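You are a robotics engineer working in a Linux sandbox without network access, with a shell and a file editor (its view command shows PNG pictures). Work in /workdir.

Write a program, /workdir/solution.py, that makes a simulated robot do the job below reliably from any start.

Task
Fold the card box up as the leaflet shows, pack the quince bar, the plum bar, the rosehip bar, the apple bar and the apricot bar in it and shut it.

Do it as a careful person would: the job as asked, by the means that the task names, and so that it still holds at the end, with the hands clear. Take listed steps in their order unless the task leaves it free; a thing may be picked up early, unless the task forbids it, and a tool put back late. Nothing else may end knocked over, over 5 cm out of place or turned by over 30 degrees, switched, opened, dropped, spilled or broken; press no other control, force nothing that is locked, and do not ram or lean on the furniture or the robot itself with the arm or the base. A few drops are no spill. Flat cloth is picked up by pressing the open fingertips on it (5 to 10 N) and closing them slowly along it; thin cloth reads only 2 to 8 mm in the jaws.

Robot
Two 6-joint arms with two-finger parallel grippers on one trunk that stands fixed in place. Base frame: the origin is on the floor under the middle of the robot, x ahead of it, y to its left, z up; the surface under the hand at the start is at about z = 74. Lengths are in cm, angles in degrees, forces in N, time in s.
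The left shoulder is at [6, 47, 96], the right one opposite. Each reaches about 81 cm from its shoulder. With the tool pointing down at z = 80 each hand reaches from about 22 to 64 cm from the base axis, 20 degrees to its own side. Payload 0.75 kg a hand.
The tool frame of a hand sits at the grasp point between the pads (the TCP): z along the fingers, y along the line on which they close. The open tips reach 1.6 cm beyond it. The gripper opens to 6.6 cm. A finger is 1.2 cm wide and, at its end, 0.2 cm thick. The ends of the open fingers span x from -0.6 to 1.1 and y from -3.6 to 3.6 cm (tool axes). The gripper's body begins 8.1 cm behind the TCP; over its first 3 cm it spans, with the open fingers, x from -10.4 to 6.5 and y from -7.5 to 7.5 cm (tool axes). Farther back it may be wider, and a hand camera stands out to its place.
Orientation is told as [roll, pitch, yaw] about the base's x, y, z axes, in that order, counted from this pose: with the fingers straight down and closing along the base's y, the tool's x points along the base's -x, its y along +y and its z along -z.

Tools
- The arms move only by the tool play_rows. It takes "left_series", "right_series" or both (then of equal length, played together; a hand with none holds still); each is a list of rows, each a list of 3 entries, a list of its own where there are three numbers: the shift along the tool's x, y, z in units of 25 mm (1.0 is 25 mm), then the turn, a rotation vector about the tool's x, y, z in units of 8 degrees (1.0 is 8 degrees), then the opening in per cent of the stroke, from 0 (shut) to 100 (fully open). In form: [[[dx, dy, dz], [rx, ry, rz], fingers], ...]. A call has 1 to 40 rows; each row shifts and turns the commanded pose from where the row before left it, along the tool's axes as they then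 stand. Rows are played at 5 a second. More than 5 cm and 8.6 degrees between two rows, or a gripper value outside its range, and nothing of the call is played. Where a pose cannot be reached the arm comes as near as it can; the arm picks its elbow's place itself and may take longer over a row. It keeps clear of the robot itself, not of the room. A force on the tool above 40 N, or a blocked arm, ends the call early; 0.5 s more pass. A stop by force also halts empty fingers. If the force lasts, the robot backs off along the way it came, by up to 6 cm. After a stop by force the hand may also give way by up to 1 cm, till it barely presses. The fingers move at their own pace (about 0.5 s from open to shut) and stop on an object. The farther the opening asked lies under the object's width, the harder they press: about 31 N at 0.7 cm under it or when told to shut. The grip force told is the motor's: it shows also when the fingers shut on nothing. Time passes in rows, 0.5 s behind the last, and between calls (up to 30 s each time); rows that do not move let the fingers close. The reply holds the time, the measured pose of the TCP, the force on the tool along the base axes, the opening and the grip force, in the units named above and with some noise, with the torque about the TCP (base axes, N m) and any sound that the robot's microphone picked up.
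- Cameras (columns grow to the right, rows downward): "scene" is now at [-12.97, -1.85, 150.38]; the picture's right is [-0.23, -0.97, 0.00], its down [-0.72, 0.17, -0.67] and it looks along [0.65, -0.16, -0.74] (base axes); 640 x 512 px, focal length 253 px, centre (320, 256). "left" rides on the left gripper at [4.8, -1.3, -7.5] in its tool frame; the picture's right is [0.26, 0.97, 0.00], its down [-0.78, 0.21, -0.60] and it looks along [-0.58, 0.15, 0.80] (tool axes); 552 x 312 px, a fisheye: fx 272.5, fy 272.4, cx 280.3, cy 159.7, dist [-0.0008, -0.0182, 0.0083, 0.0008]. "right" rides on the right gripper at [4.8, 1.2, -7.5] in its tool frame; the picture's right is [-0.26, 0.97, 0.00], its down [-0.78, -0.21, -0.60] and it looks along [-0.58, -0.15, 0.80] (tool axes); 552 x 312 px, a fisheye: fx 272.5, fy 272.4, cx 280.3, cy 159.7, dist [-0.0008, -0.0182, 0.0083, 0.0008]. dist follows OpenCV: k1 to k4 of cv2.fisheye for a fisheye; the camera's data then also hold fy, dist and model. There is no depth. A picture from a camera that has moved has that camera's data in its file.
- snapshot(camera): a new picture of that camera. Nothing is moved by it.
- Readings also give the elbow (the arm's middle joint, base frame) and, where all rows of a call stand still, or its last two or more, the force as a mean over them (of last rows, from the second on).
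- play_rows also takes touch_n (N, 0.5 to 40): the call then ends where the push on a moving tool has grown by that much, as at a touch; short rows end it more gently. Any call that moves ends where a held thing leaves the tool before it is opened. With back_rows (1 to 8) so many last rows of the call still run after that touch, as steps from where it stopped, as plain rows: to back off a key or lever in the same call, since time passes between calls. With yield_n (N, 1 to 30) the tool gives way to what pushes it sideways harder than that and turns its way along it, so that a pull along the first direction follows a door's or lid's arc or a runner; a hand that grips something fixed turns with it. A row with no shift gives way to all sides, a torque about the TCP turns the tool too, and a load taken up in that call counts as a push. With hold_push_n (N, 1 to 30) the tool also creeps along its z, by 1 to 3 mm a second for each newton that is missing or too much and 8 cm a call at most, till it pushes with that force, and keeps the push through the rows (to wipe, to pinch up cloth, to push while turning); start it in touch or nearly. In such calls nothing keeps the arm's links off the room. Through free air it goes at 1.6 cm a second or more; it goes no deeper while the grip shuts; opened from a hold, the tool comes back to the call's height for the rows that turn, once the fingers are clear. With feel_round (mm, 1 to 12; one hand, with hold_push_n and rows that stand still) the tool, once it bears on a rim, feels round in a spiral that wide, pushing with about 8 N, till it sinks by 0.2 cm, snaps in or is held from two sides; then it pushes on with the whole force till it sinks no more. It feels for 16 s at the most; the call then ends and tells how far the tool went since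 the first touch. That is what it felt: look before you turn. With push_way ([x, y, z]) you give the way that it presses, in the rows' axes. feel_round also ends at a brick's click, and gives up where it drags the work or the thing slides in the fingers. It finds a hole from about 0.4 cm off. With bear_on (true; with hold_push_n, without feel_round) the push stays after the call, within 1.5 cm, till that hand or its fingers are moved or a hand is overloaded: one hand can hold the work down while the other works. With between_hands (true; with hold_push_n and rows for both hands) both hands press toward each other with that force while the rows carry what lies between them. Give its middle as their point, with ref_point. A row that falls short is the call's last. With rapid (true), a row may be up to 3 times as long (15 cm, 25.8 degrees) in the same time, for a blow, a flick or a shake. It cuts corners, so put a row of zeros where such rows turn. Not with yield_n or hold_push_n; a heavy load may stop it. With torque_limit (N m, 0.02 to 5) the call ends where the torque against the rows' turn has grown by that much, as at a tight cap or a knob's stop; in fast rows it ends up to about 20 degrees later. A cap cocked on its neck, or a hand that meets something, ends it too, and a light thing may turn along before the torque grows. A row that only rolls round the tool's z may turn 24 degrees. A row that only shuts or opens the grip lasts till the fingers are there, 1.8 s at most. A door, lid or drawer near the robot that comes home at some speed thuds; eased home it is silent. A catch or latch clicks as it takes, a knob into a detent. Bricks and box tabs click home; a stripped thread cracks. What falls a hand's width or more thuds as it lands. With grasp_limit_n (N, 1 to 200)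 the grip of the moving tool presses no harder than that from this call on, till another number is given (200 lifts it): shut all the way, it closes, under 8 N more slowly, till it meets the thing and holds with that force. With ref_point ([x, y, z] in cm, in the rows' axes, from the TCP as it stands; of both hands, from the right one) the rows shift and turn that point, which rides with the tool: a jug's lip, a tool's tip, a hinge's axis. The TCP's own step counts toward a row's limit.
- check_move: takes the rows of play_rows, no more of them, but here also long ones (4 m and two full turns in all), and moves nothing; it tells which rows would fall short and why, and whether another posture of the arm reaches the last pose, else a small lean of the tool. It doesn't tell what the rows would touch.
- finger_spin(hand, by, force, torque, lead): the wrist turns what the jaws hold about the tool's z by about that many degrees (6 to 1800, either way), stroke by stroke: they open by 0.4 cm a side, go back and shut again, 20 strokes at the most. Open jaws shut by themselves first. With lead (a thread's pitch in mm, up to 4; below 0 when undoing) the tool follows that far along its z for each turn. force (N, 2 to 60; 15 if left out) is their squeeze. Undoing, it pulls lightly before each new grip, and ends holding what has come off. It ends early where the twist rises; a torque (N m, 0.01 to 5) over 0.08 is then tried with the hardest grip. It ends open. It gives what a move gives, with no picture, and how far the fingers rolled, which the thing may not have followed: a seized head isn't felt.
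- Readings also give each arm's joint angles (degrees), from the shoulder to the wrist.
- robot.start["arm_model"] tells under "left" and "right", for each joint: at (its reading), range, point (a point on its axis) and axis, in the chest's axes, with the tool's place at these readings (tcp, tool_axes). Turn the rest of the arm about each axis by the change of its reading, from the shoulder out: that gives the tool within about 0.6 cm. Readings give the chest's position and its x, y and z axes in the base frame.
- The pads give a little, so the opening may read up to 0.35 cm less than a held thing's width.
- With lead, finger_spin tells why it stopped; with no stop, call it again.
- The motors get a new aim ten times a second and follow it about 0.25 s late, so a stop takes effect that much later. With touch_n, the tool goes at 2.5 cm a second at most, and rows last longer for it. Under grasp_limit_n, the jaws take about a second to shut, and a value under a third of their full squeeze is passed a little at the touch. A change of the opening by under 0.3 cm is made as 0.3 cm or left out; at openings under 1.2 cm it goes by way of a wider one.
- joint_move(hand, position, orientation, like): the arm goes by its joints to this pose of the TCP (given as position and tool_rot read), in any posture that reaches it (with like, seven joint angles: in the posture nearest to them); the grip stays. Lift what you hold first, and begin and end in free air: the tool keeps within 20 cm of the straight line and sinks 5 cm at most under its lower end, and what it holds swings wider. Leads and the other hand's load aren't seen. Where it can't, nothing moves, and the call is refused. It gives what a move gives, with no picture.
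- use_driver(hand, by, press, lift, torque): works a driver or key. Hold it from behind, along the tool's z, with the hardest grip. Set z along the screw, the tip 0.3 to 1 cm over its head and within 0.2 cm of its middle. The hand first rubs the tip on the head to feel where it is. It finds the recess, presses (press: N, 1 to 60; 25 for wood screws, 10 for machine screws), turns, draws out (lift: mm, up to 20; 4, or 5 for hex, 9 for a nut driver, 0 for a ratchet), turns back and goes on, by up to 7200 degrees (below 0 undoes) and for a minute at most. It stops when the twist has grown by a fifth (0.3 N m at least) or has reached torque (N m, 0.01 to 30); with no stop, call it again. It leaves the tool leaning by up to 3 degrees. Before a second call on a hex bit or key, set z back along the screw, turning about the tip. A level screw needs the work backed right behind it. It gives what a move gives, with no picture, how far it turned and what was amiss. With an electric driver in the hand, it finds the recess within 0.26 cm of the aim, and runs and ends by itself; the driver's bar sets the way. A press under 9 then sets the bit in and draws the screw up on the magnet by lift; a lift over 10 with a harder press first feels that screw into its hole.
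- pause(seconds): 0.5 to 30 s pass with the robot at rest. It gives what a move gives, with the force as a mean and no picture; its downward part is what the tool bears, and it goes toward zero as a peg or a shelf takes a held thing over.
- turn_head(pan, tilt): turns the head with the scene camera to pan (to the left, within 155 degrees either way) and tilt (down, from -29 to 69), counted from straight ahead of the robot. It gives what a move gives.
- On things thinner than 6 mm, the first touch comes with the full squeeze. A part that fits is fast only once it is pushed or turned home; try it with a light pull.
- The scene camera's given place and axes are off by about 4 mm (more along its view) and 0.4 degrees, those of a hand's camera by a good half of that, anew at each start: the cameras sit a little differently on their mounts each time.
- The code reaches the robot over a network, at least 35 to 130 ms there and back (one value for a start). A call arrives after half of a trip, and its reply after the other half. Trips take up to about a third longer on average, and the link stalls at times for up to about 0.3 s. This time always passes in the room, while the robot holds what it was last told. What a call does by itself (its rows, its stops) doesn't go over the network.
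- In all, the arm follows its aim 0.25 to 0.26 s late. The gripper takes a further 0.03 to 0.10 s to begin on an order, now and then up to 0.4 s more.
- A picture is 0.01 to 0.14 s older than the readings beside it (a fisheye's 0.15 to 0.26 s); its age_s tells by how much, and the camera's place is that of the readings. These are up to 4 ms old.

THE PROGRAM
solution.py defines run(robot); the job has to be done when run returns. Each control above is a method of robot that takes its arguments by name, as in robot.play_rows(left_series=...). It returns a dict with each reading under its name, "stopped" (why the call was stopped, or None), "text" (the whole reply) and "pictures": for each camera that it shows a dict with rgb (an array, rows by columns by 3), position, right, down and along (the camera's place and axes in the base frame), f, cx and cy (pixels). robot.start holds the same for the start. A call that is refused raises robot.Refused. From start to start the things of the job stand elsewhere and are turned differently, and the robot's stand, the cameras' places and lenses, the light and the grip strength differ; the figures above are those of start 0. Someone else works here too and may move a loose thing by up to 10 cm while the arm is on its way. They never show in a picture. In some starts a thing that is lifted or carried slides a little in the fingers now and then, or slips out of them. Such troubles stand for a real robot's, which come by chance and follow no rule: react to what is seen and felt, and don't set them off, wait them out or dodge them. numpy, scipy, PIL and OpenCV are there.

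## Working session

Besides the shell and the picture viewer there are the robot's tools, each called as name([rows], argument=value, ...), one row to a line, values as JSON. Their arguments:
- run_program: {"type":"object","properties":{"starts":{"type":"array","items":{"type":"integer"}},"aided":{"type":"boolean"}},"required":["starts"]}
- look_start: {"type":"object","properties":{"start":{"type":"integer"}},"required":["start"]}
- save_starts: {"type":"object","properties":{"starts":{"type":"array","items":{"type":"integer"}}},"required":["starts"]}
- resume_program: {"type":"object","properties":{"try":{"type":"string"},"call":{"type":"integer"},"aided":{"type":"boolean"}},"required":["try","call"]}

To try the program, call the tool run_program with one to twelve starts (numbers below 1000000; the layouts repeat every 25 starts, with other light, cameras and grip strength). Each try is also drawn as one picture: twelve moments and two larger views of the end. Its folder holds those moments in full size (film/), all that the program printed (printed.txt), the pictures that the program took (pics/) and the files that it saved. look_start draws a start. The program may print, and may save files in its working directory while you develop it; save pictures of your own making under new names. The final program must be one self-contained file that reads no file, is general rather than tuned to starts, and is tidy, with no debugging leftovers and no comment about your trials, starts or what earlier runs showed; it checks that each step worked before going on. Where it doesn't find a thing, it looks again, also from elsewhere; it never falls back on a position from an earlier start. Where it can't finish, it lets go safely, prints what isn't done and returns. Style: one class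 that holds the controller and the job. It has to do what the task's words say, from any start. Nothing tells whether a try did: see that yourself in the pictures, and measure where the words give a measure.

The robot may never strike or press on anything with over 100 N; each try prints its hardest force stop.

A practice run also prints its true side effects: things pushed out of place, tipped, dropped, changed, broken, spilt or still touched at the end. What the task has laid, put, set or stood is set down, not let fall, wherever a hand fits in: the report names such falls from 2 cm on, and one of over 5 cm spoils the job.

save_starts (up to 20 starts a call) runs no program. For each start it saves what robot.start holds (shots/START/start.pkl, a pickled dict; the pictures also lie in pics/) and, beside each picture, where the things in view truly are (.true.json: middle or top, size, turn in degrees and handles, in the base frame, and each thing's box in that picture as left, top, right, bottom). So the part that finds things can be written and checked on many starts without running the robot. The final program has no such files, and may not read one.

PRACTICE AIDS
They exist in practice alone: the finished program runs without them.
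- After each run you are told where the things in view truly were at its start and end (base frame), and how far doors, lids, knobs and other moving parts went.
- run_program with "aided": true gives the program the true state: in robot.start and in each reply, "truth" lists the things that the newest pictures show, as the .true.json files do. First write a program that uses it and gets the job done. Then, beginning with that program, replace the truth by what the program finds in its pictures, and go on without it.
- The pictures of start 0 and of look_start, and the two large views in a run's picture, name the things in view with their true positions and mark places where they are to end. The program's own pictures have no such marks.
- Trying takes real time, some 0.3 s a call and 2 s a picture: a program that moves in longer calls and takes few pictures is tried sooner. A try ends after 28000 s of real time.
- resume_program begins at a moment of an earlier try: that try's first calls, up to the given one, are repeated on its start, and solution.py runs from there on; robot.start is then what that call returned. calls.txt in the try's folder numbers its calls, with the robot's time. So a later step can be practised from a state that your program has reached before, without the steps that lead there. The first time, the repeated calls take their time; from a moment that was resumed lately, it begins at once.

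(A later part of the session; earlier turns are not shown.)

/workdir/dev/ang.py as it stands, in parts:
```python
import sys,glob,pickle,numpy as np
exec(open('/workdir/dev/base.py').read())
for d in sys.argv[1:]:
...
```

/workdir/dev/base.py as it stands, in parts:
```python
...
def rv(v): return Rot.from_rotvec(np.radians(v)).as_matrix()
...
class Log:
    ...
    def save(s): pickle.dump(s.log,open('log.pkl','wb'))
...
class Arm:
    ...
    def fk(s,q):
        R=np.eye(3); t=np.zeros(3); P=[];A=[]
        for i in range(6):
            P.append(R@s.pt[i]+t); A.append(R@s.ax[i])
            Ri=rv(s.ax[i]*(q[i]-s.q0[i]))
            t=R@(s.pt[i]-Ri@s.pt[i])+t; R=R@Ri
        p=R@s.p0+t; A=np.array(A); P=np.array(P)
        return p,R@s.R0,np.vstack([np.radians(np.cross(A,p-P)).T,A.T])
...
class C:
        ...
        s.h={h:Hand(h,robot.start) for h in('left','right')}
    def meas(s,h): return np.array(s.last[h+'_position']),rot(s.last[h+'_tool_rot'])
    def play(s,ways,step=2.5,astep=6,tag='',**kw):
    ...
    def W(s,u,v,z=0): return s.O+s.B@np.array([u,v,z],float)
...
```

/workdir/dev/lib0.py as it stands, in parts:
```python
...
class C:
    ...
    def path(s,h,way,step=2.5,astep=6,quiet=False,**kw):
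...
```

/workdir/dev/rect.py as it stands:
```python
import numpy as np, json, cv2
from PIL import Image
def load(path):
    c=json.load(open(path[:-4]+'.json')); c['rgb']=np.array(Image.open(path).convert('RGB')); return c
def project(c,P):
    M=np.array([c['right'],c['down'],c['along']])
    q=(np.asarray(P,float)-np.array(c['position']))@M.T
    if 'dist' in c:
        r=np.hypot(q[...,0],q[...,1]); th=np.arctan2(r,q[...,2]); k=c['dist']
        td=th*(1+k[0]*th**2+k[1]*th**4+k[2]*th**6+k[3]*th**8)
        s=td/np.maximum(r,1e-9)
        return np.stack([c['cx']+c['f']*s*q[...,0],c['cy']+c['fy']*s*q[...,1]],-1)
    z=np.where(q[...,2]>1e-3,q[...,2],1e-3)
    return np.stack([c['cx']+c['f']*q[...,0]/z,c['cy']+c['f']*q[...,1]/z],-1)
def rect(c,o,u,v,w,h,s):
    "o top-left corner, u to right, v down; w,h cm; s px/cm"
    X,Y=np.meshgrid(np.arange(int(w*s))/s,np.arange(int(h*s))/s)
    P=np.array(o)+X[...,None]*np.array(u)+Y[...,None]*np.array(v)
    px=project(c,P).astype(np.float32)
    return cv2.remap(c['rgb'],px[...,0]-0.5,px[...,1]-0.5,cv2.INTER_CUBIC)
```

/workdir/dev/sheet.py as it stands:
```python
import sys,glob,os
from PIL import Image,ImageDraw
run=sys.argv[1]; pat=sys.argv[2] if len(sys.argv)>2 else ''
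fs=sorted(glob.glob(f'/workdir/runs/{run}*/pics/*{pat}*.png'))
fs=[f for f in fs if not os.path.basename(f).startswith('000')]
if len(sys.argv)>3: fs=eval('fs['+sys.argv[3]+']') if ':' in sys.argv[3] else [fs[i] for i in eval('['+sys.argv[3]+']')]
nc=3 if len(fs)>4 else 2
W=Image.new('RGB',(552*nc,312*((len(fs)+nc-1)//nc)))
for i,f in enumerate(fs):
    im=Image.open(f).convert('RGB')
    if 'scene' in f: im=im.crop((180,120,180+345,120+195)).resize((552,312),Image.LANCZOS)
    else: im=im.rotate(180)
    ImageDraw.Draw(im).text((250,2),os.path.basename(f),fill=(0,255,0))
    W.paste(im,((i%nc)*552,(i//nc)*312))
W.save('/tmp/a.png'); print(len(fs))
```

run_program(starts=[13,6,17], aided=true)

```text
start 13: the program ran to its end; ended at 233 s after 94 calls; force stops 0; side effects: none; picture: runs/033_start13/film.png
truly, at the start (base frame, cm): card box middle [39.9, -11.9, 74.1], turned -167.0 degrees; quince bar middle [30.2, 12.1, 74.9], turned -94.0 degrees; card box inside top [40.0, -12.0, 74.3], turned -167.0 degrees; plum bar middle [52.4, 24.4, 74.9], turned -158.0 degrees; rosehip bar middle [45.9, 14.6, 74.9], turned -54.0 degrees; apple bar middle [32.7, 23.3, 74.9], turned -172.0 degrees; apricot bar middle [59.1, -1.7, 74.9], turned -130.0 degrees; card box right front ear middle [26.3, -2.9, 74.1], turned to 0.0 degrees (shut 90.0, open 0.0); card box front wall middle [37.2, -0.5, 74.1], turned to -0.0 degrees (shut 90.0, open 0.0); card box wall top middle [36.7, 1.9, 74.1], turned to 0.0 degrees (shut 90.0, open 0.0); card box right side middle [29.0, -14.5, 74.1], turned to 0.0 degrees (shut 90.0, open 0.0); card box inner wall middle [36.1, 4.1, 74.1], turned to 0.0 degrees (shut 90.0, open 0.0); card box left front ear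 middle [48.1, 2.3, 74.1], turned to 0.0 degrees (shut 90.0, open 0.0); card box right back ear middle [31.7, -25.8, 74.1], turned to 0.0 degrees (shut 90.0, open 0.0); card box left side middle [50.8, -9.3, 74.1], turned to 0.0 degrees (shut 90.0, open 0.0); card box back wall middle [42.6, -23.3, 74.1], turned to -0.0 degrees (shut 90.0, open 0.0)
truly, at the end (base frame, cm): card box middle [39.9, -11.9, 74.1], turned -167.0 degrees; quince bar middle [30.2, 12.1, 74.9], turned -94.0 degrees; card box inside top [40.0, -12.0, 74.3], turned -167.0 degrees; plum bar middle [52.4, 24.4, 74.9], turned -158.0 degrees; rosehip bar middle [45.9, 14.6, 74.9], turned -54.0 degrees; apple bar middle [32.7, 23.3, 74.9], turned -172.0 degrees; apricot bar middle [59.1, -1.7, 74.9], turned -130.0 degrees; card box right lid wing middle [35.3, -36.8, 74.1], turned to 0.0 degrees (shut 90.0, open 0.0); card box lid flap middle [47.7, -44.7, 74.1], turned to 0.0 degrees (shut 90.0, open 0.0); card box lid middle [45.2, -34.2, 74.1], turned to 0.0 degrees (shut 90.0, open 0.0); card box right back ear middle [31.7, -25.8, 74.1], turned to 0.0 degrees (shut 90.0, open 0.0); card box back wall middle [42.6, -23.3, 74.1], turned to -0.0 degrees (shut 90.0, open 0.0); card box left lid wing middle [55.3, -32.1, 74.1], turned to 0.0 degrees (shut 90.0, open 0.0); card box inner wall middle [36.1, 4.1, 74.1], turned to 0.0 degrees (shut 90.0, open 0.0)
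truly, parts that move: card box right front ear turns from 90 (shut) to 0 (open) degrees: 0 at the start, 0 to 0 on the way, 0 at the end; card box front wall turns from 90 (shut) to 0 (open) degrees: -0 at the start, -0 to -0 on the way, -0 at the end; card box wall top turns from 90 (shut) to 0 (open) degrees: 0 at the start, 0 to 0 on the way, 0 at the end; card box right side turns from 90 (shut) to 0 (open) degrees: 0 at the start, 0 to 0 on the way, 0 at the end; card box inner wall turns from 90 (shut) to 0 (open) degrees: 0 at the start, 0 to 0 on the way, 0 at the end; card box left front ear turns from 90 (shut) to 0 (open) degrees: 0 at the start, 0 to 0 on the way, 0 at the end; card box right back ear turns from 90 (shut) to 0 (open) degrees: 0 at the start, 0 to 0 on the way, 0 at the end; card box left side turns from 90 (shut) to 0 (open) degrees: 0 at the start, 0 to 0 on the way, 0 at the end
1 park  l e[-0.1 -0.   0.1] F[ 6 -4  3] r e[-0.   0.1 -0.4] F[-6  2 -5] box [39.9, -11.9, 74.1] y13 t0 
right 22 78
48 back  r e[-0.1  0.2 -0. ] F[ 0 -1 -5] box [39.9, -11.9, 74.1] y13 t0 
left 22 453
93 back  l e[-0.2 -0.1  0.1] F[ 6 -4  4] box [39.9, -11.9, 74.1] y13 t0

start 6: the program ran to its end; ended at 243 s after 95 calls; force stops 0; side effects: none; picture: runs/033_start6/film.png
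truly, at the start (base frame, cm): card box middle [45.7, -14.3, 74.1], turned 165.0 degrees; quince bar middle [50.3, 14.4, 74.9], turned 70.0 degrees; card box inside top [45.6, -14.4, 74.3], turned 165.0 degrees; plum bar middle [60.4, 19.0, 74.9], turned 74.0 degrees; rosehip bar middle [29.9, 17.6, 74.9], turned 21.0 degrees; apple bar middle [42.2, 38.0, 74.9], turned 73.0 degrees; apricot bar middle [38.0, 12.3, 74.9], turned -17.0 degrees; card box right side middle [34.8, -11.4, 74.1], turned to 0.0 degrees (shut 90.0, open 0.0); card box right front ear middle [37.9, 0.1, 74.1], turned to 0.0 degrees (shut 90.0, open 0.0); card box front wall middle [48.7, -2.9, 74.1], turned to -0.0 degrees (shut 90.0, open 0.0); card box wall top middle [49.3, -0.6, 74.1], turned to 0.0 degrees (shut 90.0, open 0.0); card box right back ear middle [31.9, -22.7, 74.1], turned to 0.0 degrees (shut 90.0, open 0.0); card box inner wall middle [49.9, 1.6, 74.1], turned to 0.0 degrees (shut 90.0, open 0.0); card box back wall middle [42.7, -25.6, 74.1], turned to -0.0 degrees (shut 90.0, open 0.0); card box left side middle [56.5, -17.2, 74.1], turned to 0.0 degrees (shut 90.0, open 0.0); card box left front ear middle [59.6, -5.7, 74.1], turned to 0.0 degrees (shut 90.0, open 0.0)
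truly, at the end (base frame, cm): card box middle [45.7, -14.3, 74.1], turned 165.0 degrees; quince bar middle [50.3, 14.4, 74.9], turned 70.0 degrees; card box inside top [45.6, -14.4, 74.3], turned 165.0 degrees; plum bar middle [60.4, 19.0, 74.9], turned 74.0 degrees; rosehip bar middle [29.9, 17.6, 74.9], turned 21.0 degrees; apple bar middle [42.2, 38.0, 74.9], turned 73.0 degrees; apricot bar middle [38.0, 12.3, 74.9], turned -17.0 degrees; card box lid flap middle [37.0, -46.8, 74.1], turned to 0.0 degrees (shut 90.0, open 0.0); card box right lid wing middle [29.8, -34.1, 74.1], turned to 0.0 degrees (shut 90.0, open 0.0); card box lid middle [39.8, -36.4, 74.1], turned to 0.0 degrees (shut 90.0, open 0.0); card box left lid wing middle [49.7, -39.3, 74.1], turned to 0.0 degrees (shut 90.0, open 0.0); card box right back ear middle [31.9, -22.7, 74.1], turned to 0.0 degrees (shut 90.0, open 0.0); card box back wall middle [42.7, -25.6, 74.1], turned to -0.0 degrees (shut 90.0, open 0.0); card box left back ear middle [53.5, -28.4, 74.1], turned to 0.0 degrees (shut 90.0, open 0.0)
truly, parts that move: card box right side turns from 90 (shut) to 0 (open) degrees: 0 at the start, 0 to 0 on the way, 0 at the end; card box right front ear turns from 90 (shut) to 0 (open) degrees: 0 at the start, 0 to 0 on the way, 0 at the end; card box front wall turns from 90 (shut) to 0 (open) degrees: -0 at the start, -0 to -0 on the way, -0 at the end; card box wall top turns from 90 (shut) to 0 (open) degrees: 0 at the start, 0 to 0 on the way, 0 at the end; card box right back ear turns from 90 (shut) to 0 (open) degrees: 0 at the start, 0 to 0 on the way, 0 at the end; card box inner wall turns from 90 (shut) to 0 (open) degrees: 0 at the start, 0 to 0 on the way, 0 at the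 end; card box back wall turns from 90 (shut) to 0 (open) degrees: -0 at the start, -0 to -0 on the way, -0 at the end; card box left side turns from 90 (shut) to 0 (open) degrees: 0 at the start, 0 to 0 on the way, 0 at the end
1 park  l e[-0.2  0.1  0.1] F[ 7 -3  2] r e[-0.2 -0.1 -0.1] F[ 0  2 -6] box [45.7, -14.3, 74.1] y-15 t0 
right 22 71
49 back  r e[-0.3  0.1 -0.1] F[7 0 3] box [45.7, -14.3, 74.1] y-15 t0 
left 22 853
94 back  l e[-0.1 -0.   0.1] F[ 6 -4  3] box [45.7, -14.3, 74.1] y-15 t0

start 17: the program crashed; ended at 169 s after 70 calls; force stops 0; side effects: none; picture: runs/033_start17/film.png
truly, at the start (base frame, cm): card box middle [39.1, -7.8, 74.1], turned -157.0 degrees; quince bar middle [28.5, 38.4, 74.9], turned 13.0 degrees; card box inside top [39.2, -8.0, 74.3], turned -157.0 degrees; plum bar middle [28.1, 20.6, 74.9], turned 16.0 degrees; rosehip bar middle [50.7, 30.2, 74.9], turned 154.0 degrees; apple bar middle [39.4, 19.3, 74.9], turned 113.0 degrees; apricot bar middle [51.6, 16.4, 74.9], turned 176.0 degrees; card box right side middle [28.8, -12.1, 74.1], turned to 0.0 degrees (shut 90.0, open 0.0); card box front wall middle [34.6, 3.0, 74.1], turned to -0.0 degrees (shut 90.0, open 0.0); card box right front ear middle [24.2, -1.1, 74.1], turned to 0.0 degrees (shut 90.0, open 0.0); card box wall top middle [33.7, 5.2, 74.1], turned to 0.0 degrees (shut 90.0, open 0.0); card box inner wall middle [32.8, 7.4, 74.1], turned to 0.0 degrees (shut 90.0, open 0.0); card box back wall middle [43.6, -18.7, 74.1], turned to -0.0 degrees (shut 90.0, open 0.0); card box left side middle [49.5, -3.5, 74.1], turned to 0.0 degrees (shut 90.0, open 0.0); card box right back ear middle [33.2, -22.9, 74.1], turned to 0.0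 degrees (shut 90.0, open 0.0); card box left front ear middle [44.9, 7.4, 74.1], turned to 0.0 degrees (shut 90.0, open 0.0)
truly, at the end (base frame, cm): card box middle [39.1, -7.8, 74.1], turned -157.0 degrees; quince bar middle [28.5, 38.4, 74.9], turned 13.0 degrees; card box inside top [39.2, -8.0, 74.3], turned -157.0 degrees; plum bar middle [28.1, 20.6, 74.9], turned 16.0 degrees; rosehip bar middle [50.7, 30.2, 74.9], turned 154.0 degrees; apple bar middle [39.4, 19.3, 74.9], turned 113.0 degrees; apricot bar middle [51.6, 16.4, 74.9], turned 176.0 degrees; card box inner wall middle [32.8, 7.4, 74.1], turned to 0.0 degrees (shut 90.0, open 0.0); card box wall top middle [33.7, 5.2, 74.1], turned to 0.0 degrees (shut 90.0, open 0.0); card box front wall middle [34.6, 3.0, 74.1], turned to -0.0 degrees (shut 90.0, open 0.0); card box left front ear middle [44.9, 7.4, 74.1], turned to 0.0 degrees (shut 90.0, open 0.0); card box right front ear middle [24.2, -1.1, 74.1], turned to 0.0 degrees (shut 90.0, open 0.0); card box left side middle [49.5, -3.5, 74.1], turned to 0.0 degrees (shut 90.0, open 0.0); card box right side middle [28.8, -12.1, 74.1], turned to 0.0 degrees (shut 90.0, open 0.0); card box back wall middle [43.6, -18.7, 74.1], turned to -0.0 degrees (shut 90.0, open 0.0); card box left back ear middle [53.9, -14.3, 74.1], turned to 0.0 degrees (shut 90.0, open 0.0)
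truly, parts that move: card box right side turns from 90 (shut) to 0 (open) degrees: 0 at the start, 0 to 0 on the way, 0 at the end; card box front wall turns from 90 (shut) to 0 (open) degrees: -0 at the start, -0 to -0 on the way, -0 at the end; card box right front ear turns from 90 (shut) to 0 (open) degrees: 0 at the start, 0 to 0 on the way, 0 at the end; card box wall top turns from 90 (shut) to 0 (open) degrees: 0 at the start, 0 to 0 on the way, 0 at the end; card box inner wall turns from 90 (shut) to 0 (open) degrees: 0 at the start, 0 to 0 on the way, 0 at the end; card box back wall turns from 90 (shut) to 0 (open) degrees: -0 at the start, -0 to -0 on the way, -0 at the end; card box left side turns from 90 (shut) to 0 (open) degrees: 0 at the start, 0 to 0 on the way, 0 at the end; card box right back ear turns from 90 (shut) to 0 (open) degrees: 0 at the start, 0 to 0 on the way, 0 at the end
1 park  l e[-0.2  0.   0.1] F[ 6 -5  3] r e[-0.1 -0.   0.1] F[ 1  0 -4] box [39.1, -7.8, 74.1] y23 t0 
right 22 78
49 back  r e[-0.2  0.  -0.1] F[7 1 3] box [39.1, -7.8, 74.1] y23 t0 
Traceback (most recent call last):
  File "solution.py", line 23, in run
    try: main(robot)
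         ~~~~^^^^^^^
  File "solution.py", line 167, in main
    c.play({h:path+[path[-1]]*2},step=4.5,astep=8,tag=None); c.snap(h); n+=1
    ~~~~~~^^^^^^^^^^^^^^^^^^^^^^^^^^^^^^^^^^^^^^^^^^^^^^^^^
  File "solution.py", line 87, in play
    r=s.r.play_rows(**{h+'_series':rows[h][i:i+40] for h in rows},**kw); s.last=r
  File "solution.py", line 16, in g
    r=f(**kw)
Refused: row 1 steps farther than a row can; nothing moved
```

```bash
cd /workdir; python3 dev/sheet.py 033_start13 right 0:9
```

```text
9
```

View /tmp/a.png

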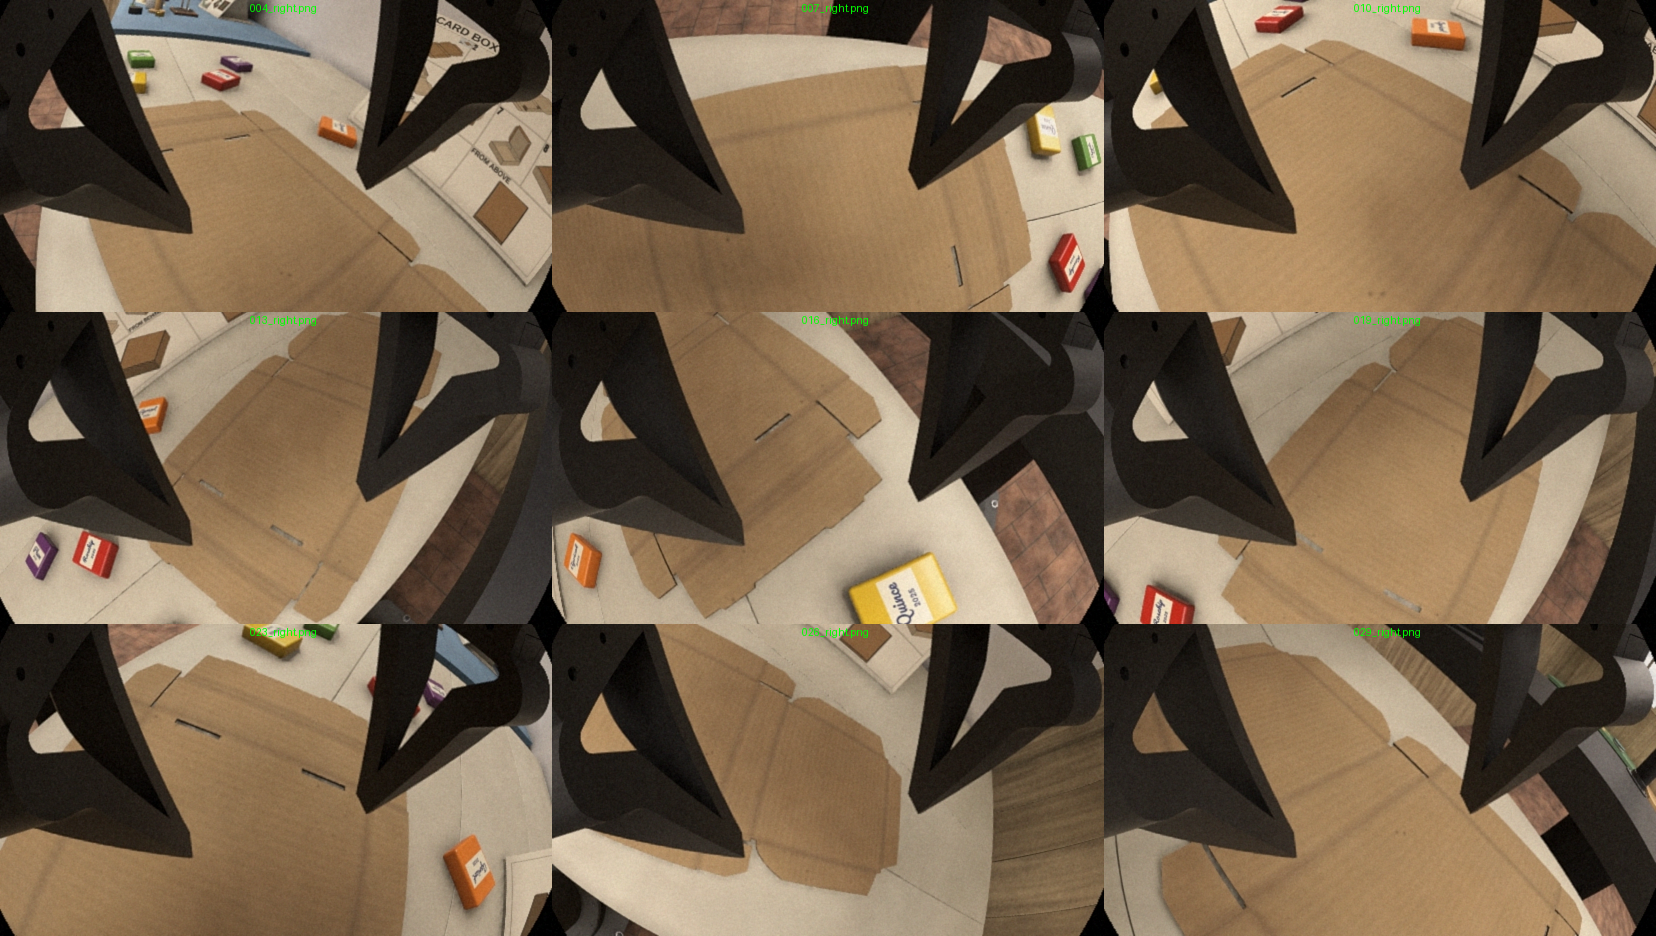

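```bash
cd /workdir; python3 - <<'E'
# exact geometry from the truth of all starts
import json,glob,numpy as np,collections
D=collections.defaultdict(list)
for n in range(25):
    t={}
    for c in ('scene','left','right'):
        for x in json.load(open(f'shots/{n}/pics/000_{c}.true.json'))['things']: t[x['name']]=x
    if 'card box' not in t: continue
    b=t['card box']; O=np.array(b['centre'][:2]); 
    # refine yaw with all parts
    a=np.radians(b['yaw']-180)
    num=[];
    for k,x in t.items():
        if k in('card box lid','card box lid flap','card box inner wall','card box back wall'):
            d=np.array(x['centre'][:2])-O; s=np.sign(d@[-np.sin(a),np.cos(a)]); num.append((np.arctan2(-d[0]*s,d[1]*s),d@d))
    if num: a=sum(x*w for x,w in num)/sum(w for x,w in num)
    B=np.array([[np.cos(a),-np.sin(a)],[np.sin(a),np.cos(a)]])
    for k,x in t.items():
        if not k.startswith('card box'): continue
        for f in('centre','pivot','top'):
            if f in x: D[k,f].append(np.r_[(np.array(x[f][:2])-O)@B,x[f][2]])
        for h in x.get('handles',[]): D[k,'handle'].append(np.r_[(np.array(h[:2])-O)@B,h[2]])
        if 'size' in x: D[k,'size'].append(np.r_[x['size'],0][:3])
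        if 'shut_open' in x: D[k,'so'].append(np.r_[x['shut_open'],0])
for k in sorted(D): print(k,len(D[k]),np.round(np.mean(D[k],0),2),np.round(np.std(D[k],0),2))
E
```

```text
('card box', 'centre') 25 [ 0.   0.  74.1] [0. 0. 0.]
('card box', 'size') 25 [18.3 19.3  0.3] [0. 0. 0.]
('card box back wall', 'centre') 25 [ 1.000e-02 -1.172e+01  7.410e+01] [0.03 0.03 0.  ]
('card box back wall', 'pivot') 25 [ 1.00e-02 -9.66e+00  7.41e+01] [0.04 0.04 0.  ]
('card box back wall', 'so') 25 [90.  0.  0.] [0. 0. 0.]
('card box front wall', 'centre') 25 [ 0.   11.74 74.1 ] [0.03 0.04 0.  ]
('card box front wall', 'pivot') 25 [1.00e-02 9.67e+00 7.41e+01] [0.04 0.04 0.  ]
('card box front wall', 'so') 25 [90.  0.  0.] [0. 0. 0.]
('card box inner wall', 'centre') 25 [1.000e-02 1.647e+01 7.410e+01] [0.02 0.04 0.  ]
('card box inner wall', 'handle') 25 [ 0.   17.69 74.1 ] [0.05 0.04 0.  ]
('card box inner wall', 'pivot') 25 [-1.000e-02  1.445e+01  7.410e+01] [0.04 0.05 0.  ]
('card box inner wall', 'so') 25 [90.  0.  0.] [0. 0. 0.]
('card box inside', 'size') 25 [15.6 15.6  0. ] [0. 0. 0.]
('card box inside', 'top') 25 [ 2.00e-02 -1.60e-01  7.43e+01] [0.04 0.05 0.  ]
('card box left back ear', 'centre') 5 [ 11.18 -11.66  74.1 ] [0.06 0.03 0.  ]
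('card box left back ear', 'handle') 5 [ 10.35 -13.38  74.1 ] [0.02 0.04 0.  ]
('card box left back ear', 'pivot') 5 [11.29 -9.34 74.1 ] [0.05 0.01 0.  ]
('card box left back ear', 'so') 5 [90.  0.  0.] [0. 0. 0.]
('card box left front ear', 'centre') 20 [11.21 11.91 74.1 ] [0.04 0.05 0.  ]
('card box left front ear', 'handle') 20 [10.34 13.86 74.1 ] [0.03 0.04 0.  ]
('card box left front ear', 'pivot') 20 [11.28  9.33 74.1 ] [0.04 0.04 0.  ]
('card box left front ear', 'so') 20 [90.  0.  0.] [0. 0. 0.]
('card box left side', 'centre') 24 [11.22  0.   74.1 ] [0.03 0.04 0.  ]
('card box left side', 'pivot') 24 [9.17e+00 1.00e-02 7.41e+01] [0.04 0.03 0.  ]
('card box left side', 'so') 24 [90.  0.  0.] [0. 0. 0.]
('card box lid', 'centre') 1 [ 1.000e-02 -2.296e+01  7.410e+01] [0. 0. 0.]
('card box lid', 'pivot') 1 [ 6.000e-02 -1.374e+01  7.410e+01] [0. 0. 0.]
('card box lid', 'so') 1 [90.  0.  0.] [0. 0. 0.]
('card box right back ear', 'centre') 22 [-11.17 -11.66  74.1 ] [0.05 0.04 0.  ]
('card box right back ear', 'handle') 22 [-10.76 -13.37  74.1 ] [0.06 0.04 0.  ]
('card box right back ear', 'pivot') 22 [-11.25  -9.33  74.1 ] [0.03 0.04 0.  ]
('card box right back ear', 'so') 22 [90.  0.  0.] [0. 0. 0.]
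('card box right front ear', 'centre') 24 [-11.18  11.9   74.1 ] [0.04 0.03 0.  ]
('card box right front ear', 'handle') 24 [-10.77  13.84  74.1 ] [0.04 0.03 0.  ]
('card box right front ear', 'pivot') 24 [-11.26   9.33  74.1 ] [0.04 0.04 0.  ]
('card box right front ear', 'so') 24 [90.  0.  0.] [0. 0. 0.]
('card box right lid wing', 'centre') 3 [-10.23 -23.22  74.1 ] [0.05 0.05 0.  ]
('card box right lid wing', 'handle') 3 [-11.16 -24.09  74.1 ] [0.07 0.04 0.  ]
('card box right lid wing', 'pivot') 3 [ -8.66 -22.94  74.1 ] [0.05 0.05 0.  ]
('card box right lid wing', 'so') 3 [90.  0.  0.] [0. 0. 0.]
('card box right side', 'centre') 25 [-11.2  -0.   74.1] [0.04 0.03 0.  ]
('card box right side', 'pivot') 25 [-9.14  0.   74.1 ] [0.04 0.04 0.  ]
('card box right side', 'so') 25 [90.  0.  0.] [0. 0. 0.]
('card box wall top', 'centre') 25 [1.000e-02 1.412e+01 7.410e+01] [0.05 0.03 0.  ]
('card box wall top', 'pivot') 25 [ 0.   13.77 74.1 ] [0.05 0.04 0.  ]
('card box wall top', 'so') 25 [90.  0.  0.] [0. 0. 0.]
```

```bash
cd /workdir; cat > dev/fit0.py <<'E'
import sys,glob,json,pickle,numpy as np,cv2
sys.path.insert(0,'/workdir/dev')
from rect import *
from base import rv,rvec,rot,Arm
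from scipy.ndimage import map_coordinates as mc
np.set_printoptions(precision=2,suppress=True,linewidth=200)
try: HALF=np.load('/workdir/dev/half.npy')
except: HALF=np.array([(0,18.5),(8.7,18.5),(8.7,14.45),(9.3,14.45),(12,14.45),(13.25,12),(13.25,-12),(12,-14),(9.3,-14),(9.0,-14),(11.9,-16.5),(11.9,-29),(9,-32),(8.5,-32.3),(8,-35.5),(0,-35.5)])
def outline(step=0.5):
    P=np.vstack([HALF,(HALF*[-1,1])[::-1]]); o=[]
    for a,b in zip(P[:-1],P[1:]):
        L=np.linalg.norm(b-a)
        if L<0.7: continue
        t=(b-a)/L; n=np.array([-t[1],t[0]])
        for s in np.linspace(0.3,L-0.3,max(1,int(L/step))): o.append(np.r_[a+t*s,t,n])
    return np.array(o)
def truebox(log):
    t={}
    for e in log:
        for x in e[2].get('truth') or []: t[x['name']]=x
    known={'card box':(0,0),'card box back wall':(0,-11.72),'card box front wall':(0,11.74),'card box inner wall':(0,16.47),'card box wall top':(0,14.12),'card box left side':(11.21,0),'card box right side':(-11.21,0),'card box lid':(0,-22.95),'card box left front ear':(11.2,11.9),'card box right front ear':(-11.2,11.9),'card box left back ear':(11.18,-11.66),'card box right back ear':(-11.18,-11.66)}
    A=np.array([v for k,v in known.items() if k in t]); Bq=np.array([t[k]['centre'][:2] for k in known if k in t])
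    a=A-A.mean(0); b=Bq-Bq.mean(0); th=np.arctan2((a[:,0]*b[:,1]-a[:,1]*b[:,0]).sum(),(a*b).sum()); B=rv([0,0,np.degrees(th)])
    return np.r_[Bq.mean(0)-B[:2,:2]@A.mean(0),74.],B
def moved(c,x):
    R=rv(x[3:]); d=dict(c); d['position']=np.array(c['position'])+x[:3]
    for k in('right','down','along'): d[k]=R@np.array(c[k])
    return d
def feat(c,s=0.8):
    im=cv2.GaussianBlur(c['rgb'].astype(np.float32),(0,0),s); return np.log((im[...,0]+8)/(im[...,2]+8)),im.max(2),im
def samp(F,px,order=1): return mc(F,[px[...,1]-.5,px[...,0]-.5],order=order,cval=np.nan)
def fit(c,O,B,mask=None,x=None):
    o=outline(); F,V,im=feat(c); z3=lambda a:np.c_[a,np.zeros(len(a))]
    N=z3(o[:,4:6])@B.T; T=z3(o[:,2:4])@B.T; P=O+z3(o[:,:2])@B.T
    P[:,2]+=np.where(((np.array(c['position'])-P)*N).sum(1)>0,0.0,0.3)
    F=F.copy(); Bl=im[...,2].copy()
    if mask is not None: F[mask]=np.nan; Bl[mask]=np.nan
    if x is None:
        best=(-1e9,0); Fs=F
        for a in np.arange(-8,8.1,1.):
            for b in np.arange(-8,8.1,1.):
              for g in(-4,0,4):
                xx=np.r_[0,0,0,a*np.array(c['right'])+b*np.array(c['down'])+g*np.array(c['along'])]; d=moved(c,xx)
                s=np.nansum(np.clip(samp(Fs,project(d,P[::2]-N[::2]*.5),0)-samp(Fs,project(d,P[::2]+N[::2]*.5),0),-.3,.3))
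                if s>best[0]: best=(s,xx)
        x=best[1]
    for it,rng in enumerate((14,10,6,4,3,3)):
        d=moved(c,x); p=project(d,P); t=project(d,P+T*.05)-p; t/=np.linalg.norm(t,axis=1)[:,None]; n=np.c_[-t[:,1],t[:,0]]
        n*=np.sign(((project(d,P+N*.05)-p)*n).sum(1))[:,None]
        s=np.arange(-rng-1,rng+1.01,.5); pr=sum(samp(Bl,p[:,None]+s[:,None]*n[:,None]+k*t[:,None]) for k in(-1.5,0,1.5))/3
        g=(pr[:,2:]-pr[:,:-2])/(pr[:,2:]+pr[:,:-2]+10); ok=np.isfinite(g).all(1); g=np.nan_to_num(g)
        g=pr[:,2:]-pr[:,:-2]; g=np.nan_to_num(g)
        k=np.clip(g.argmax(1),1,g.shape[1]-2); i=np.arange(len(g)); a,b,cc=g[i,k-1],g[i,k],g[i,k+1]
        e=s[1:-1][k]+.5*np.clip(.5*(a-cc)/np.minimum(a-2*b+cc,-1e-6),-1,1); ok&=b>5
        J=np.stack([((project(moved(c,x+np.eye(6)[j]*.01),P)-p)*n).sum(1)/.01 for j in range(6)],1)
        dx=np.zeros(6); Pr=np.diag(1/np.array([1.5]*3+[5]*3)**2)
        for sg in (rng/2,rng/3,max(rng/5,.5),max(rng/8,.5)):
            w=ok/(1+((e-J@dx)/sg)**2)**2; H=J.T@(J*w[:,None])+Pr; dx=np.linalg.solve(H,J.T@(w*e)-Pr@x)
        x=x+dx; r=e-J@dx
    return x,H,(np.abs(r[ok])<1).sum(),ok.sum(),np.median(np.abs(r[ok]))
def fmask(files):
    V=np.array([np.array(Image.open(f).convert('RGB')).max(2) for f in files]); m=np.percentile(V,80,axis=0)<95
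    return cv2.dilate(m.astype(np.uint8),np.ones((5,5)))>0
if __name__=='__main__':
    out=[]
    for run in sys.argv[1:]:
        log=pickle.load(open(f'runs/{run}/log.pkl','rb')); O,B=truebox(log)
        for h in('right','left','scene'):
            fs=sorted(glob.glob(f'runs/{run}/pics/*_{h}.png'))[1:]; m=fmask(fs) if h!='scene' else None
            for f in fs:
                c=load(f); x,H,a,b,med=fit(c,O,B,m); k=int(f.split('/')[-1][:3])
                print(run,k,h,x,a,b,'%.2f'%med,np.sqrt(np.diag(np.linalg.inv(H)))) if len(out)%6==0 else 0
                out.append(dict(run=run,f=f,h=h,k=k,x=x,H=H,good=a,n=b,med=med,O=O,B=B,mask=m))
    pickle.dump(out,open('dev/fit0.pkl','wb'))
E
time python3 dev/fit0.py 033_start13 033_start6 033_start17
cat > dev/mosaic.py <<'E'
import sys; sys.path.insert(0,'/workdir/dev')
from fit0 import *
out=pickle.load(open('dev/fit0.pkl','rb')); s=30; acc=0; W=0
U,Vv=np.meshgrid(np.arange(-15*s,15*s)/s,np.arange(20.5*s,-38*s,-1)/s)
for o in out:
    if o['h']=='scene' or o['good']<0.6*o['n'] or o['n']<60: continue
    c=moved(load(o['f']),o['x'])
    for sg in(1,-1):
        P=o['O']+np.stack([sg*U,Vv,U*0+.25],-1)@o['B'].T; px=project(c,P).astype(np.float32)-.5
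        d=c['position']-P; r=np.linalg.norm(d,axis=2); w=(d[...,2]/r)**6/r**4
        w=w*cv2.remap((~o['mask']).astype(np.float32),px[...,0],px[...,1],cv2.INTER_LINEAR)
        im=cv2.remap(c['rgb'],px[...,0],px[...,1],cv2.INTER_CUBIC).astype(np.float32)
        acc=acc+im*w[...,None]; W=W+w
M=(acc/(W[...,None]+1e-20)).clip(0,255).astype(np.uint8); np.save('/tmp/mos.npy',M)
H=M[:,15*s:].copy()
for u in range(0,15): cv2.line(H,(u*s,0),(u*s,6),(0,0,255))
for v in range(-37,21):
    y=int((20.5-v)*s); cv2.line(H,(15*s-7,y),(15*s,y),(0,0,255)); cv2.putText(H,str(v),(15*s-32,y+4),0,.35,(0,0,255))
pts=np.c_[HALF[:,0]*s,(20.5-HALF[:,1])*s]
for p in pts: cv2.circle(H,(int(p[0]),int(p[1])),2,(255,0,0),-1)
n=H.shape[0]//2; Image.fromarray(np.hstack([H[:n],H[n:2*n]])).save('/tmp/a.png')
E
time python3 dev/mosaic.py
```

```text
033_start13 4 right [-0.43  1.1  -0.25  0.42 -1.23 -0.19] 116 130 0.16 [0.13 0.25 0.17 0.3  0.29 0.4 ]
033_start13 23 right [ 0.65  0.16 -0.9   1.8  -0.12  1.1 ] 58 75 0.15 [0.5  0.23 0.22 0.55 0.76 0.67]
033_start13 39 right [ 0.01  0.91  0.03 -0.86 -2.03 -0.43] 70 70 0.06 [0.75 0.82 0.15 0.58 1.84 0.24]
033_start13 55 right [-0.09 -0.32 -0.06  2.29 -0.18  1.55] 60 73 0.22 [0.69 0.52 0.41 1.07 0.77 1.2 ]
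033_start13 72 left [ 0.09 -1.18 -0.11  1.53 -4.3  -0.2 ] 103 121 0.21 [0.22 0.39 0.49 0.38 0.97 0.7 ]
033_start13 87 left [-0.89 -1.37 -0.03  0.45 -2.36 -1.75] 103 162 0.29 [0.2  0.06 0.06 0.13 0.4  0.1 ]
033_start13 101 left [ 0.04 -1.26  0.15  3.03 -2.38 -1.  ] 112 147 0.22 [0.14 0.06 0.14 0.21 0.27 0.09]
033_start13 115 left [-0.46 -1.3   0.36  1.69 -4.55 -0.42] 45 61 0.23 [0.41 0.36 0.19 0.91 0.82 0.37]
033_start6 12 right [ 0.22  0.77  0.09 -3.32  0.89  6.87] 135 162 0.20 [0.06 0.05 0.16 0.15 0.23 0.18]
033_start6 28 right [ 0.8   0.66  0.32 -3.72  0.7   5.1 ] 69 108 0.38 [0.35 0.13 0.29 0.34 0.89 0.13]
033_start6 45 right [ 1.31 -0.4   1.87 -1.85  4.5   8.  ] 91 116 0.24 [0.15 0.2  0.11 0.21 0.26 0.26]
033_start6 60 right [ 0.47  0.23  0.19 -3.54 -0.21  4.89] 65 112 0.52 [0.14 0.06 0.2  0.23 0.34 0.24]
033_start6 77 left [ 0.06  0.22  0.31  2.56  0.71 -1.03] 102 132 0.17 [0.06 0.1  0.23 0.27 0.44 0.11]
033_start6 91 left [ 0.32  0.13 -0.21  2.01  0.71 -1.98] 202 237 0.27 [0.13 0.04 0.05 0.08 0.22 0.12]
033_start6 106 left [-0.61  0.21 -0.84  1.88 -1.28 -1.79] 91 124 0.30 [0.13 0.21 0.18 0.31 0.41 0.16]
033_start6 2 scene [ 0.3   0.37  0.62 -0.43  0.53 -0.42] 282 307 0.19 [0.35 0.74 0.38 0.36 0.25 0.26]
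033_start17 15 right [-0.15  0.73  0.19 -2.8   0.41 -6.4 ] 71 100 0.47 [0.28 0.25 0.13 0.4  0.46 0.29]
033_start17 33 right [-0.51  0.41 -0.17  2.69  1.97 -5.28] 116 151 0.24 [0.28 0.18 0.05 0.32 0.45 0.15]
033_start17 49 right [-0.23  0.85  0.37 -0.23 -0.94 -7.01] 74 101 0.23 [0.34 0.52 0.23 0.78 0.71 0.49]
033_start17 65 left [-0.74  0.35 -0.55 -0.86 -2.28  2.93] 62 76 0.13 [0.28 0.22 0.6  0.5  1.49 0.54]
033_start17 80 left [-0.03  0.2  -1.5   1.92  4.46  4.26] 114 138 0.15 [0.36 0.08 0.42 0.44 0.72 0.34]
real	0m19.641s
user	0m19.301s
sys	0m0.194s

real	0m51.589s
user	0m49.066s
sys	0m6.245s
```

View /tmp/a.png

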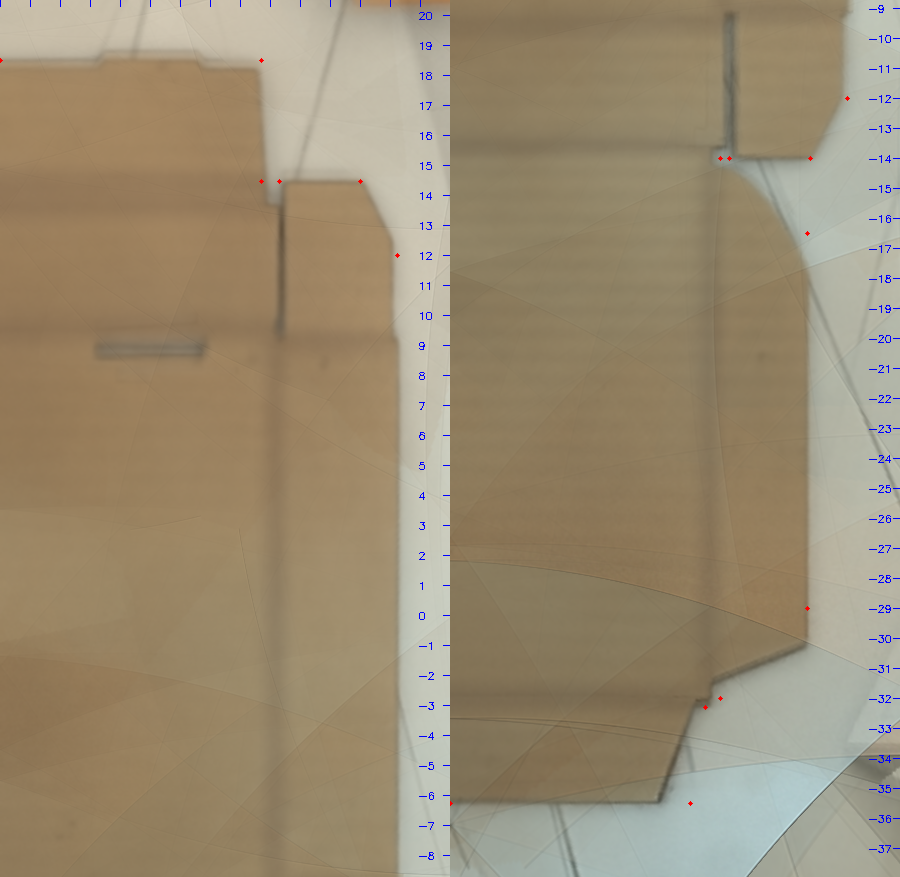

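```bash
cd /workdir; python3 - <<'E'
import numpy as np
np.save('dev/half.npy',np.array([(0,18.25),(3.25,18.25),(3.5,18.75),(6.55,18.75),(6.8,18.25),(8.65,18.25),(8.85,14.45),(9.45,14.45),(12.05,14.45),(13.1,12.3),(13.1,9.33),(13.25,9.33),(13.25,-9.33),(13.1,-9.33),(13.1,-11.9),(12.05,-14),(9.45,-14),(9.3,-14.3),(9.7,-14.55),(10.9,-15.6),(11.6,-16.9),(11.9,-18),(11.9,-30.2),(8.7,-31.5),(8.7,-32.1),(8.15,-32.1),(7,-35.45),(0,-35.45)]))
E
python3 dev/fit0.py 033_start13 033_start6 033_start17 >/dev/null
cat > dev/refine.py <<'E'
import sys; sys.path.insert(0,'/workdir/dev')
from fit0 import *
out=pickle.load(open('dev/fit0.pkl','rb')); o=outline(0.25); acc=[]
z3=lambda a:np.c_[a,np.zeros(len(a))]
for q in out:
    if q['h']=='scene' or q['good']<0.6*q['n'] or q['n']<60: continue
    c=moved(load(q['f']),q['x']); F,V,im=feat(c); Bl=im[...,2].copy(); Bl[q['mask']]=np.nan; O,B=q['O'],q['B']
    N=z3(o[:,4:6])@B.T; P=O+z3(o[:,:2])@B.T; d=np.array(c['position'])-P; face=(d*N).sum(1)>0
    P[:,2]+=np.where(face,0.0,0.3); s=np.arange(-.6,.61,.03)
    pr=samp(Bl,project(c,P[:,None]+s[:,None]*N[:,None])); g=pr[:,2:]-pr[:,:-2]; ok=np.isfinite(g).all(1)&(np.linalg.norm(d,axis=1)<30)&(d[:,2]>.6*np.linalg.norm(d,axis=1))
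    e=s[1:-1][np.nan_to_num(g).argmax(1)]; acc.append(np.c_[np.where(ok&face,e,np.nan),np.where(ok&~face,e,np.nan)])
acc=np.array(acc); import warnings; warnings.simplefilter('ignore')
for a,b in zip(HALF[:-1],HALF[1:]):
    L=np.linalg.norm(b-a)
    if L<.7: continue
    t=(b-a)/L; q=np.c_[abs(o[:,0]),o[:,1]]-a; al=q@t; m=(abs(q@[-t[1],t[0]])<.01)&(al>0)&(al<L)
    print(a,b,[np.round(np.nanmedian(acc[:,m&k],axis=(0,1)),2) for k in(al<L/2,al>=L/2)],np.isfinite(acc[:,m]).sum())
E
python3 dev/refine.py
```

```text
[ 0.   18.25] [ 3.25 18.25] [array([0., 0.]), array([0., 0.])] 810
[ 3.5  18.75] [ 6.55 18.75] [array([-0.21, -0.21]), array([-0.24, -0.21])] 640
[ 6.8  18.25] [ 8.65 18.25] [array([-0.03,  0.  ]), array([-0.03,  0.  ])] 335
[ 8.65 18.25] [ 8.85 14.45] [array([-0.03,  0.  ]), array([0., 0.])] 844
[ 9.45 14.45] [12.05 14.45] [array([0.03, 0.03]), array([0.03, 0.03])] 566
[12.05 14.45] [13.1 12.3] [array([0.03, 0.06]), array([0.03, 0.06])] 438
[13.1 12.3] [13.1   9.33] [array([-0.03, -0.03]), array([-0.03, -0.03])] 499
[13.25  9.33] [13.25 -9.33] [array([0., 0.]), array([0., 0.])] 3189
[13.1  -9.33] [ 13.1 -11.9] [array([-0.03, -0.06]), array([-0.03, -0.06])] 315
[ 13.1 -11.9] [ 12.05 -14.  ] [array([0.03, 0.  ]), array([0.03, 0.  ])] 336
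[ 12.05 -14.  ] [  9.45 -14.  ] [array([0.  , 0.03]), array([0.03, 0.03])] 412
[  9.7  -14.55] [ 10.9 -15.6] [array([-0.03,  0.  ]), array([-0.09, -0.06])] 249
[ 10.9 -15.6] [ 11.6 -16.9] [array([-0.19, -0.12]), array([-0.15, -0.09])] 170
[ 11.6 -16.9] [ 11.9 -18. ] [array([-0.06, -0.03]), array([0.03, 0.03])] 118
[ 11.9 -18. ] [ 11.9 -30.2] [array([0.06, 0.03]), array([0., 0.])] 1153
[ 11.9 -30.2] [  8.7 -31.5] [array([0., 0.]), array([ 0.  , -0.03])] 184
[  8.15 -32.1 ] [  7.   -35.45] [array([0., 0.]), array([-0.03, -0.03])] 120
[  7.   -35.45] [  0.   -35.45] [array([0., 0.]), array([ 0.03, -0.03])] 216
```

```bash
cd /workdir; python3 - <<'E'
import numpy as np
np.save('dev/half.npy',np.array([(0,18.25),(3.25,18.25),(3.4,18.53),(6.65,18.53),(6.8,18.25),(8.63,18.25),(8.85,14.45),(9.45,14.48),(12.08,14.48),(13.07,12.45),(13.07,9.33),(13.25,9.33),(13.25,-9.33),(13.06,-9.33),(13.06,-12.0),(12.07,-14.02),(9.45,-14.02),(9.3,-14.3),(9.7,-14.55),(10.8,-15.65),(11.5,-16.9),(11.93,-18),(11.92,-30.2),(8.7,-31.5),(8.7,-32.1),(8.15,-32.1),(6.98,-35.45),(0,-35.45)]))
E
python3 dev/fit0.py 033_start13 033_start6 033_start17 >/dev/null
cat > dev/reg.py <<'E'
import sys; sys.path.insert(0,'/workdir/dev')
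from fit0 import *
out=pickle.load(open('dev/fit0.pkl','rb')); logs={}
def data(run,h):
    log=pickle.load(open(f'runs/{run}/log.pkl','rb')); A=Arm(log[0][2]['arm_model'][h],np.array([0,0,96.])); D=[]
    snaps=[i for i,e in enumerate(log) if e[0]=='snapshot' and e[1]['camera']==h]
    os_=[o for o in out if o['run']==run and o['h']==h]; assert len(snaps)==len(os_)
    qp=A.q0
    for i,o in zip(snaps,os_):
        r=log[i][2]; q=np.array(r[h+'_joint angles'])[Arm.J]; c=load(o['f']); p,R,J=A.fk(q); cp=np.array(c['position'])
        Jc=J.copy(); Jc[:3]+=np.radians(np.cross(J[3:].T,cp-p)).T
        Jm=np.zeros((6,6)); Jm[:3,:3]=R; Jm[3:,3:]=R
        # gravity torques of point masses at hand, wrist, elbow
        def tq(P,n):
            t=np.zeros(6); t[:n]=np.degrees(J[2,:n]+np.radians(np.cross(J[3:,:n].T,P-p))[:,2]); return -t
        g1=tq(p-13*R[:,2]+1.5*R[:,0],6); g2=tq(p-20*R[:,2],3); g3=tq(np.array(r[h+'_elbow']),2)
        if o['good']>.65*o['n'] and o['n']>40: D.append(dict(o,q=q,dq=q-qp,Jc=Jc,Jm=Jm,g1=g1,g2=g2,g3=g3,p=p,R=R,cp=cp))
        qp=q
    return D
Pr=np.diag(1/np.array([1.5]*3+[5]*3)**2)
def solve(D,feats,sig,floor=(.02,.05),pr=False):
    Hs=np.diag(1/np.array(sig)**2); bs=np.zeros(len(sig)); L=[]
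    for d in D:
        F=feats(d); Hd=(d['H']-Pr)/.6**2; xd=np.linalg.solve(Hd+1e-6*np.eye(6),d['H']@d['x']/.6**2)
        W=np.linalg.inv(np.linalg.inv(Hd+1e-6*np.eye(6))+np.diag([floor[0]**2]*3+[floor[1]**2]*3)); L.append((F,W,xd)); Hs=Hs+F.T@W@F; bs+=F.T@W@xd
    x=np.linalg.solve(Hs,bs); chi=[(xd-F@x)@W@(xd-F@x) for F,W,xd in L]
    return x,np.sqrt(np.diag(np.linalg.inv(Hs))),np.array(chi),[xd-F@x for F,W,xd in L]
if __name__=='__main__':
  for run in sorted({o['run'] for o in out}):
    for h in('right','left'):
        D=data(run,h)
        if len(D)<12: continue
        print(run,h,len(D))
        base=lambda d:np.c_[d['Jc'],d['Jm']]; s0=[3]*6+[.25]*3+[.3]*3
        for name,f,s in (('off',lambda d:np.zeros((6,0)),[]),
            ('+back',lambda d:d['Jc']*np.sign(d['dq']),[.5]*6),
            ('+grav',lambda d:(d['Jc']*d['g1']/30)[:,1:],[1]*5),
            ('+gain',lambda d:d['Jc']*(d['q']-[60*(1 if h=='right' else 1),20,80,0,80,0])/57,[1]*6),
            ('+base',lambda d:np.c_[np.eye(6)[:,:3],np.vstack([np.radians(np.cross(np.eye(3),d['cp']-[6,47*(1 if h=='left' else -1),96])).T,np.eye(3)])],[.5]*6),
            ('+b+g',lambda d:np.c_[d['Jc']*np.sign(d['dq']),(d['Jc']*d['g1']/30)[:,1:]],[.5]*6+[1]*5)):
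            x,sd_,chi,_=solve(D,lambda d:np.c_[base(d),f(d)],s0+s); print('  %-6s med %.0f mean %.0f'%(name,np.median(chi),chi.mean()),np.round(x[:6],1),np.round(x[12:],2))
E
python3 dev/reg.py
```

```text
Traceback (most recent call last):
  File "/workdir/dev/reg.py", line 31, in <module>
    D=data(run,h)
  File "/workdir/dev/reg.py", line 10, in data
    r=log[i][2]; q=np.array(r[h+'_joint angles'])[Arm.J]; c=load(o['f']); p,R,J=A.fk(q); cp=np.array(c['position'])
                            ~^^^^^^^^^^^^^^^^^^^
KeyError: 'right_joint angles'
```

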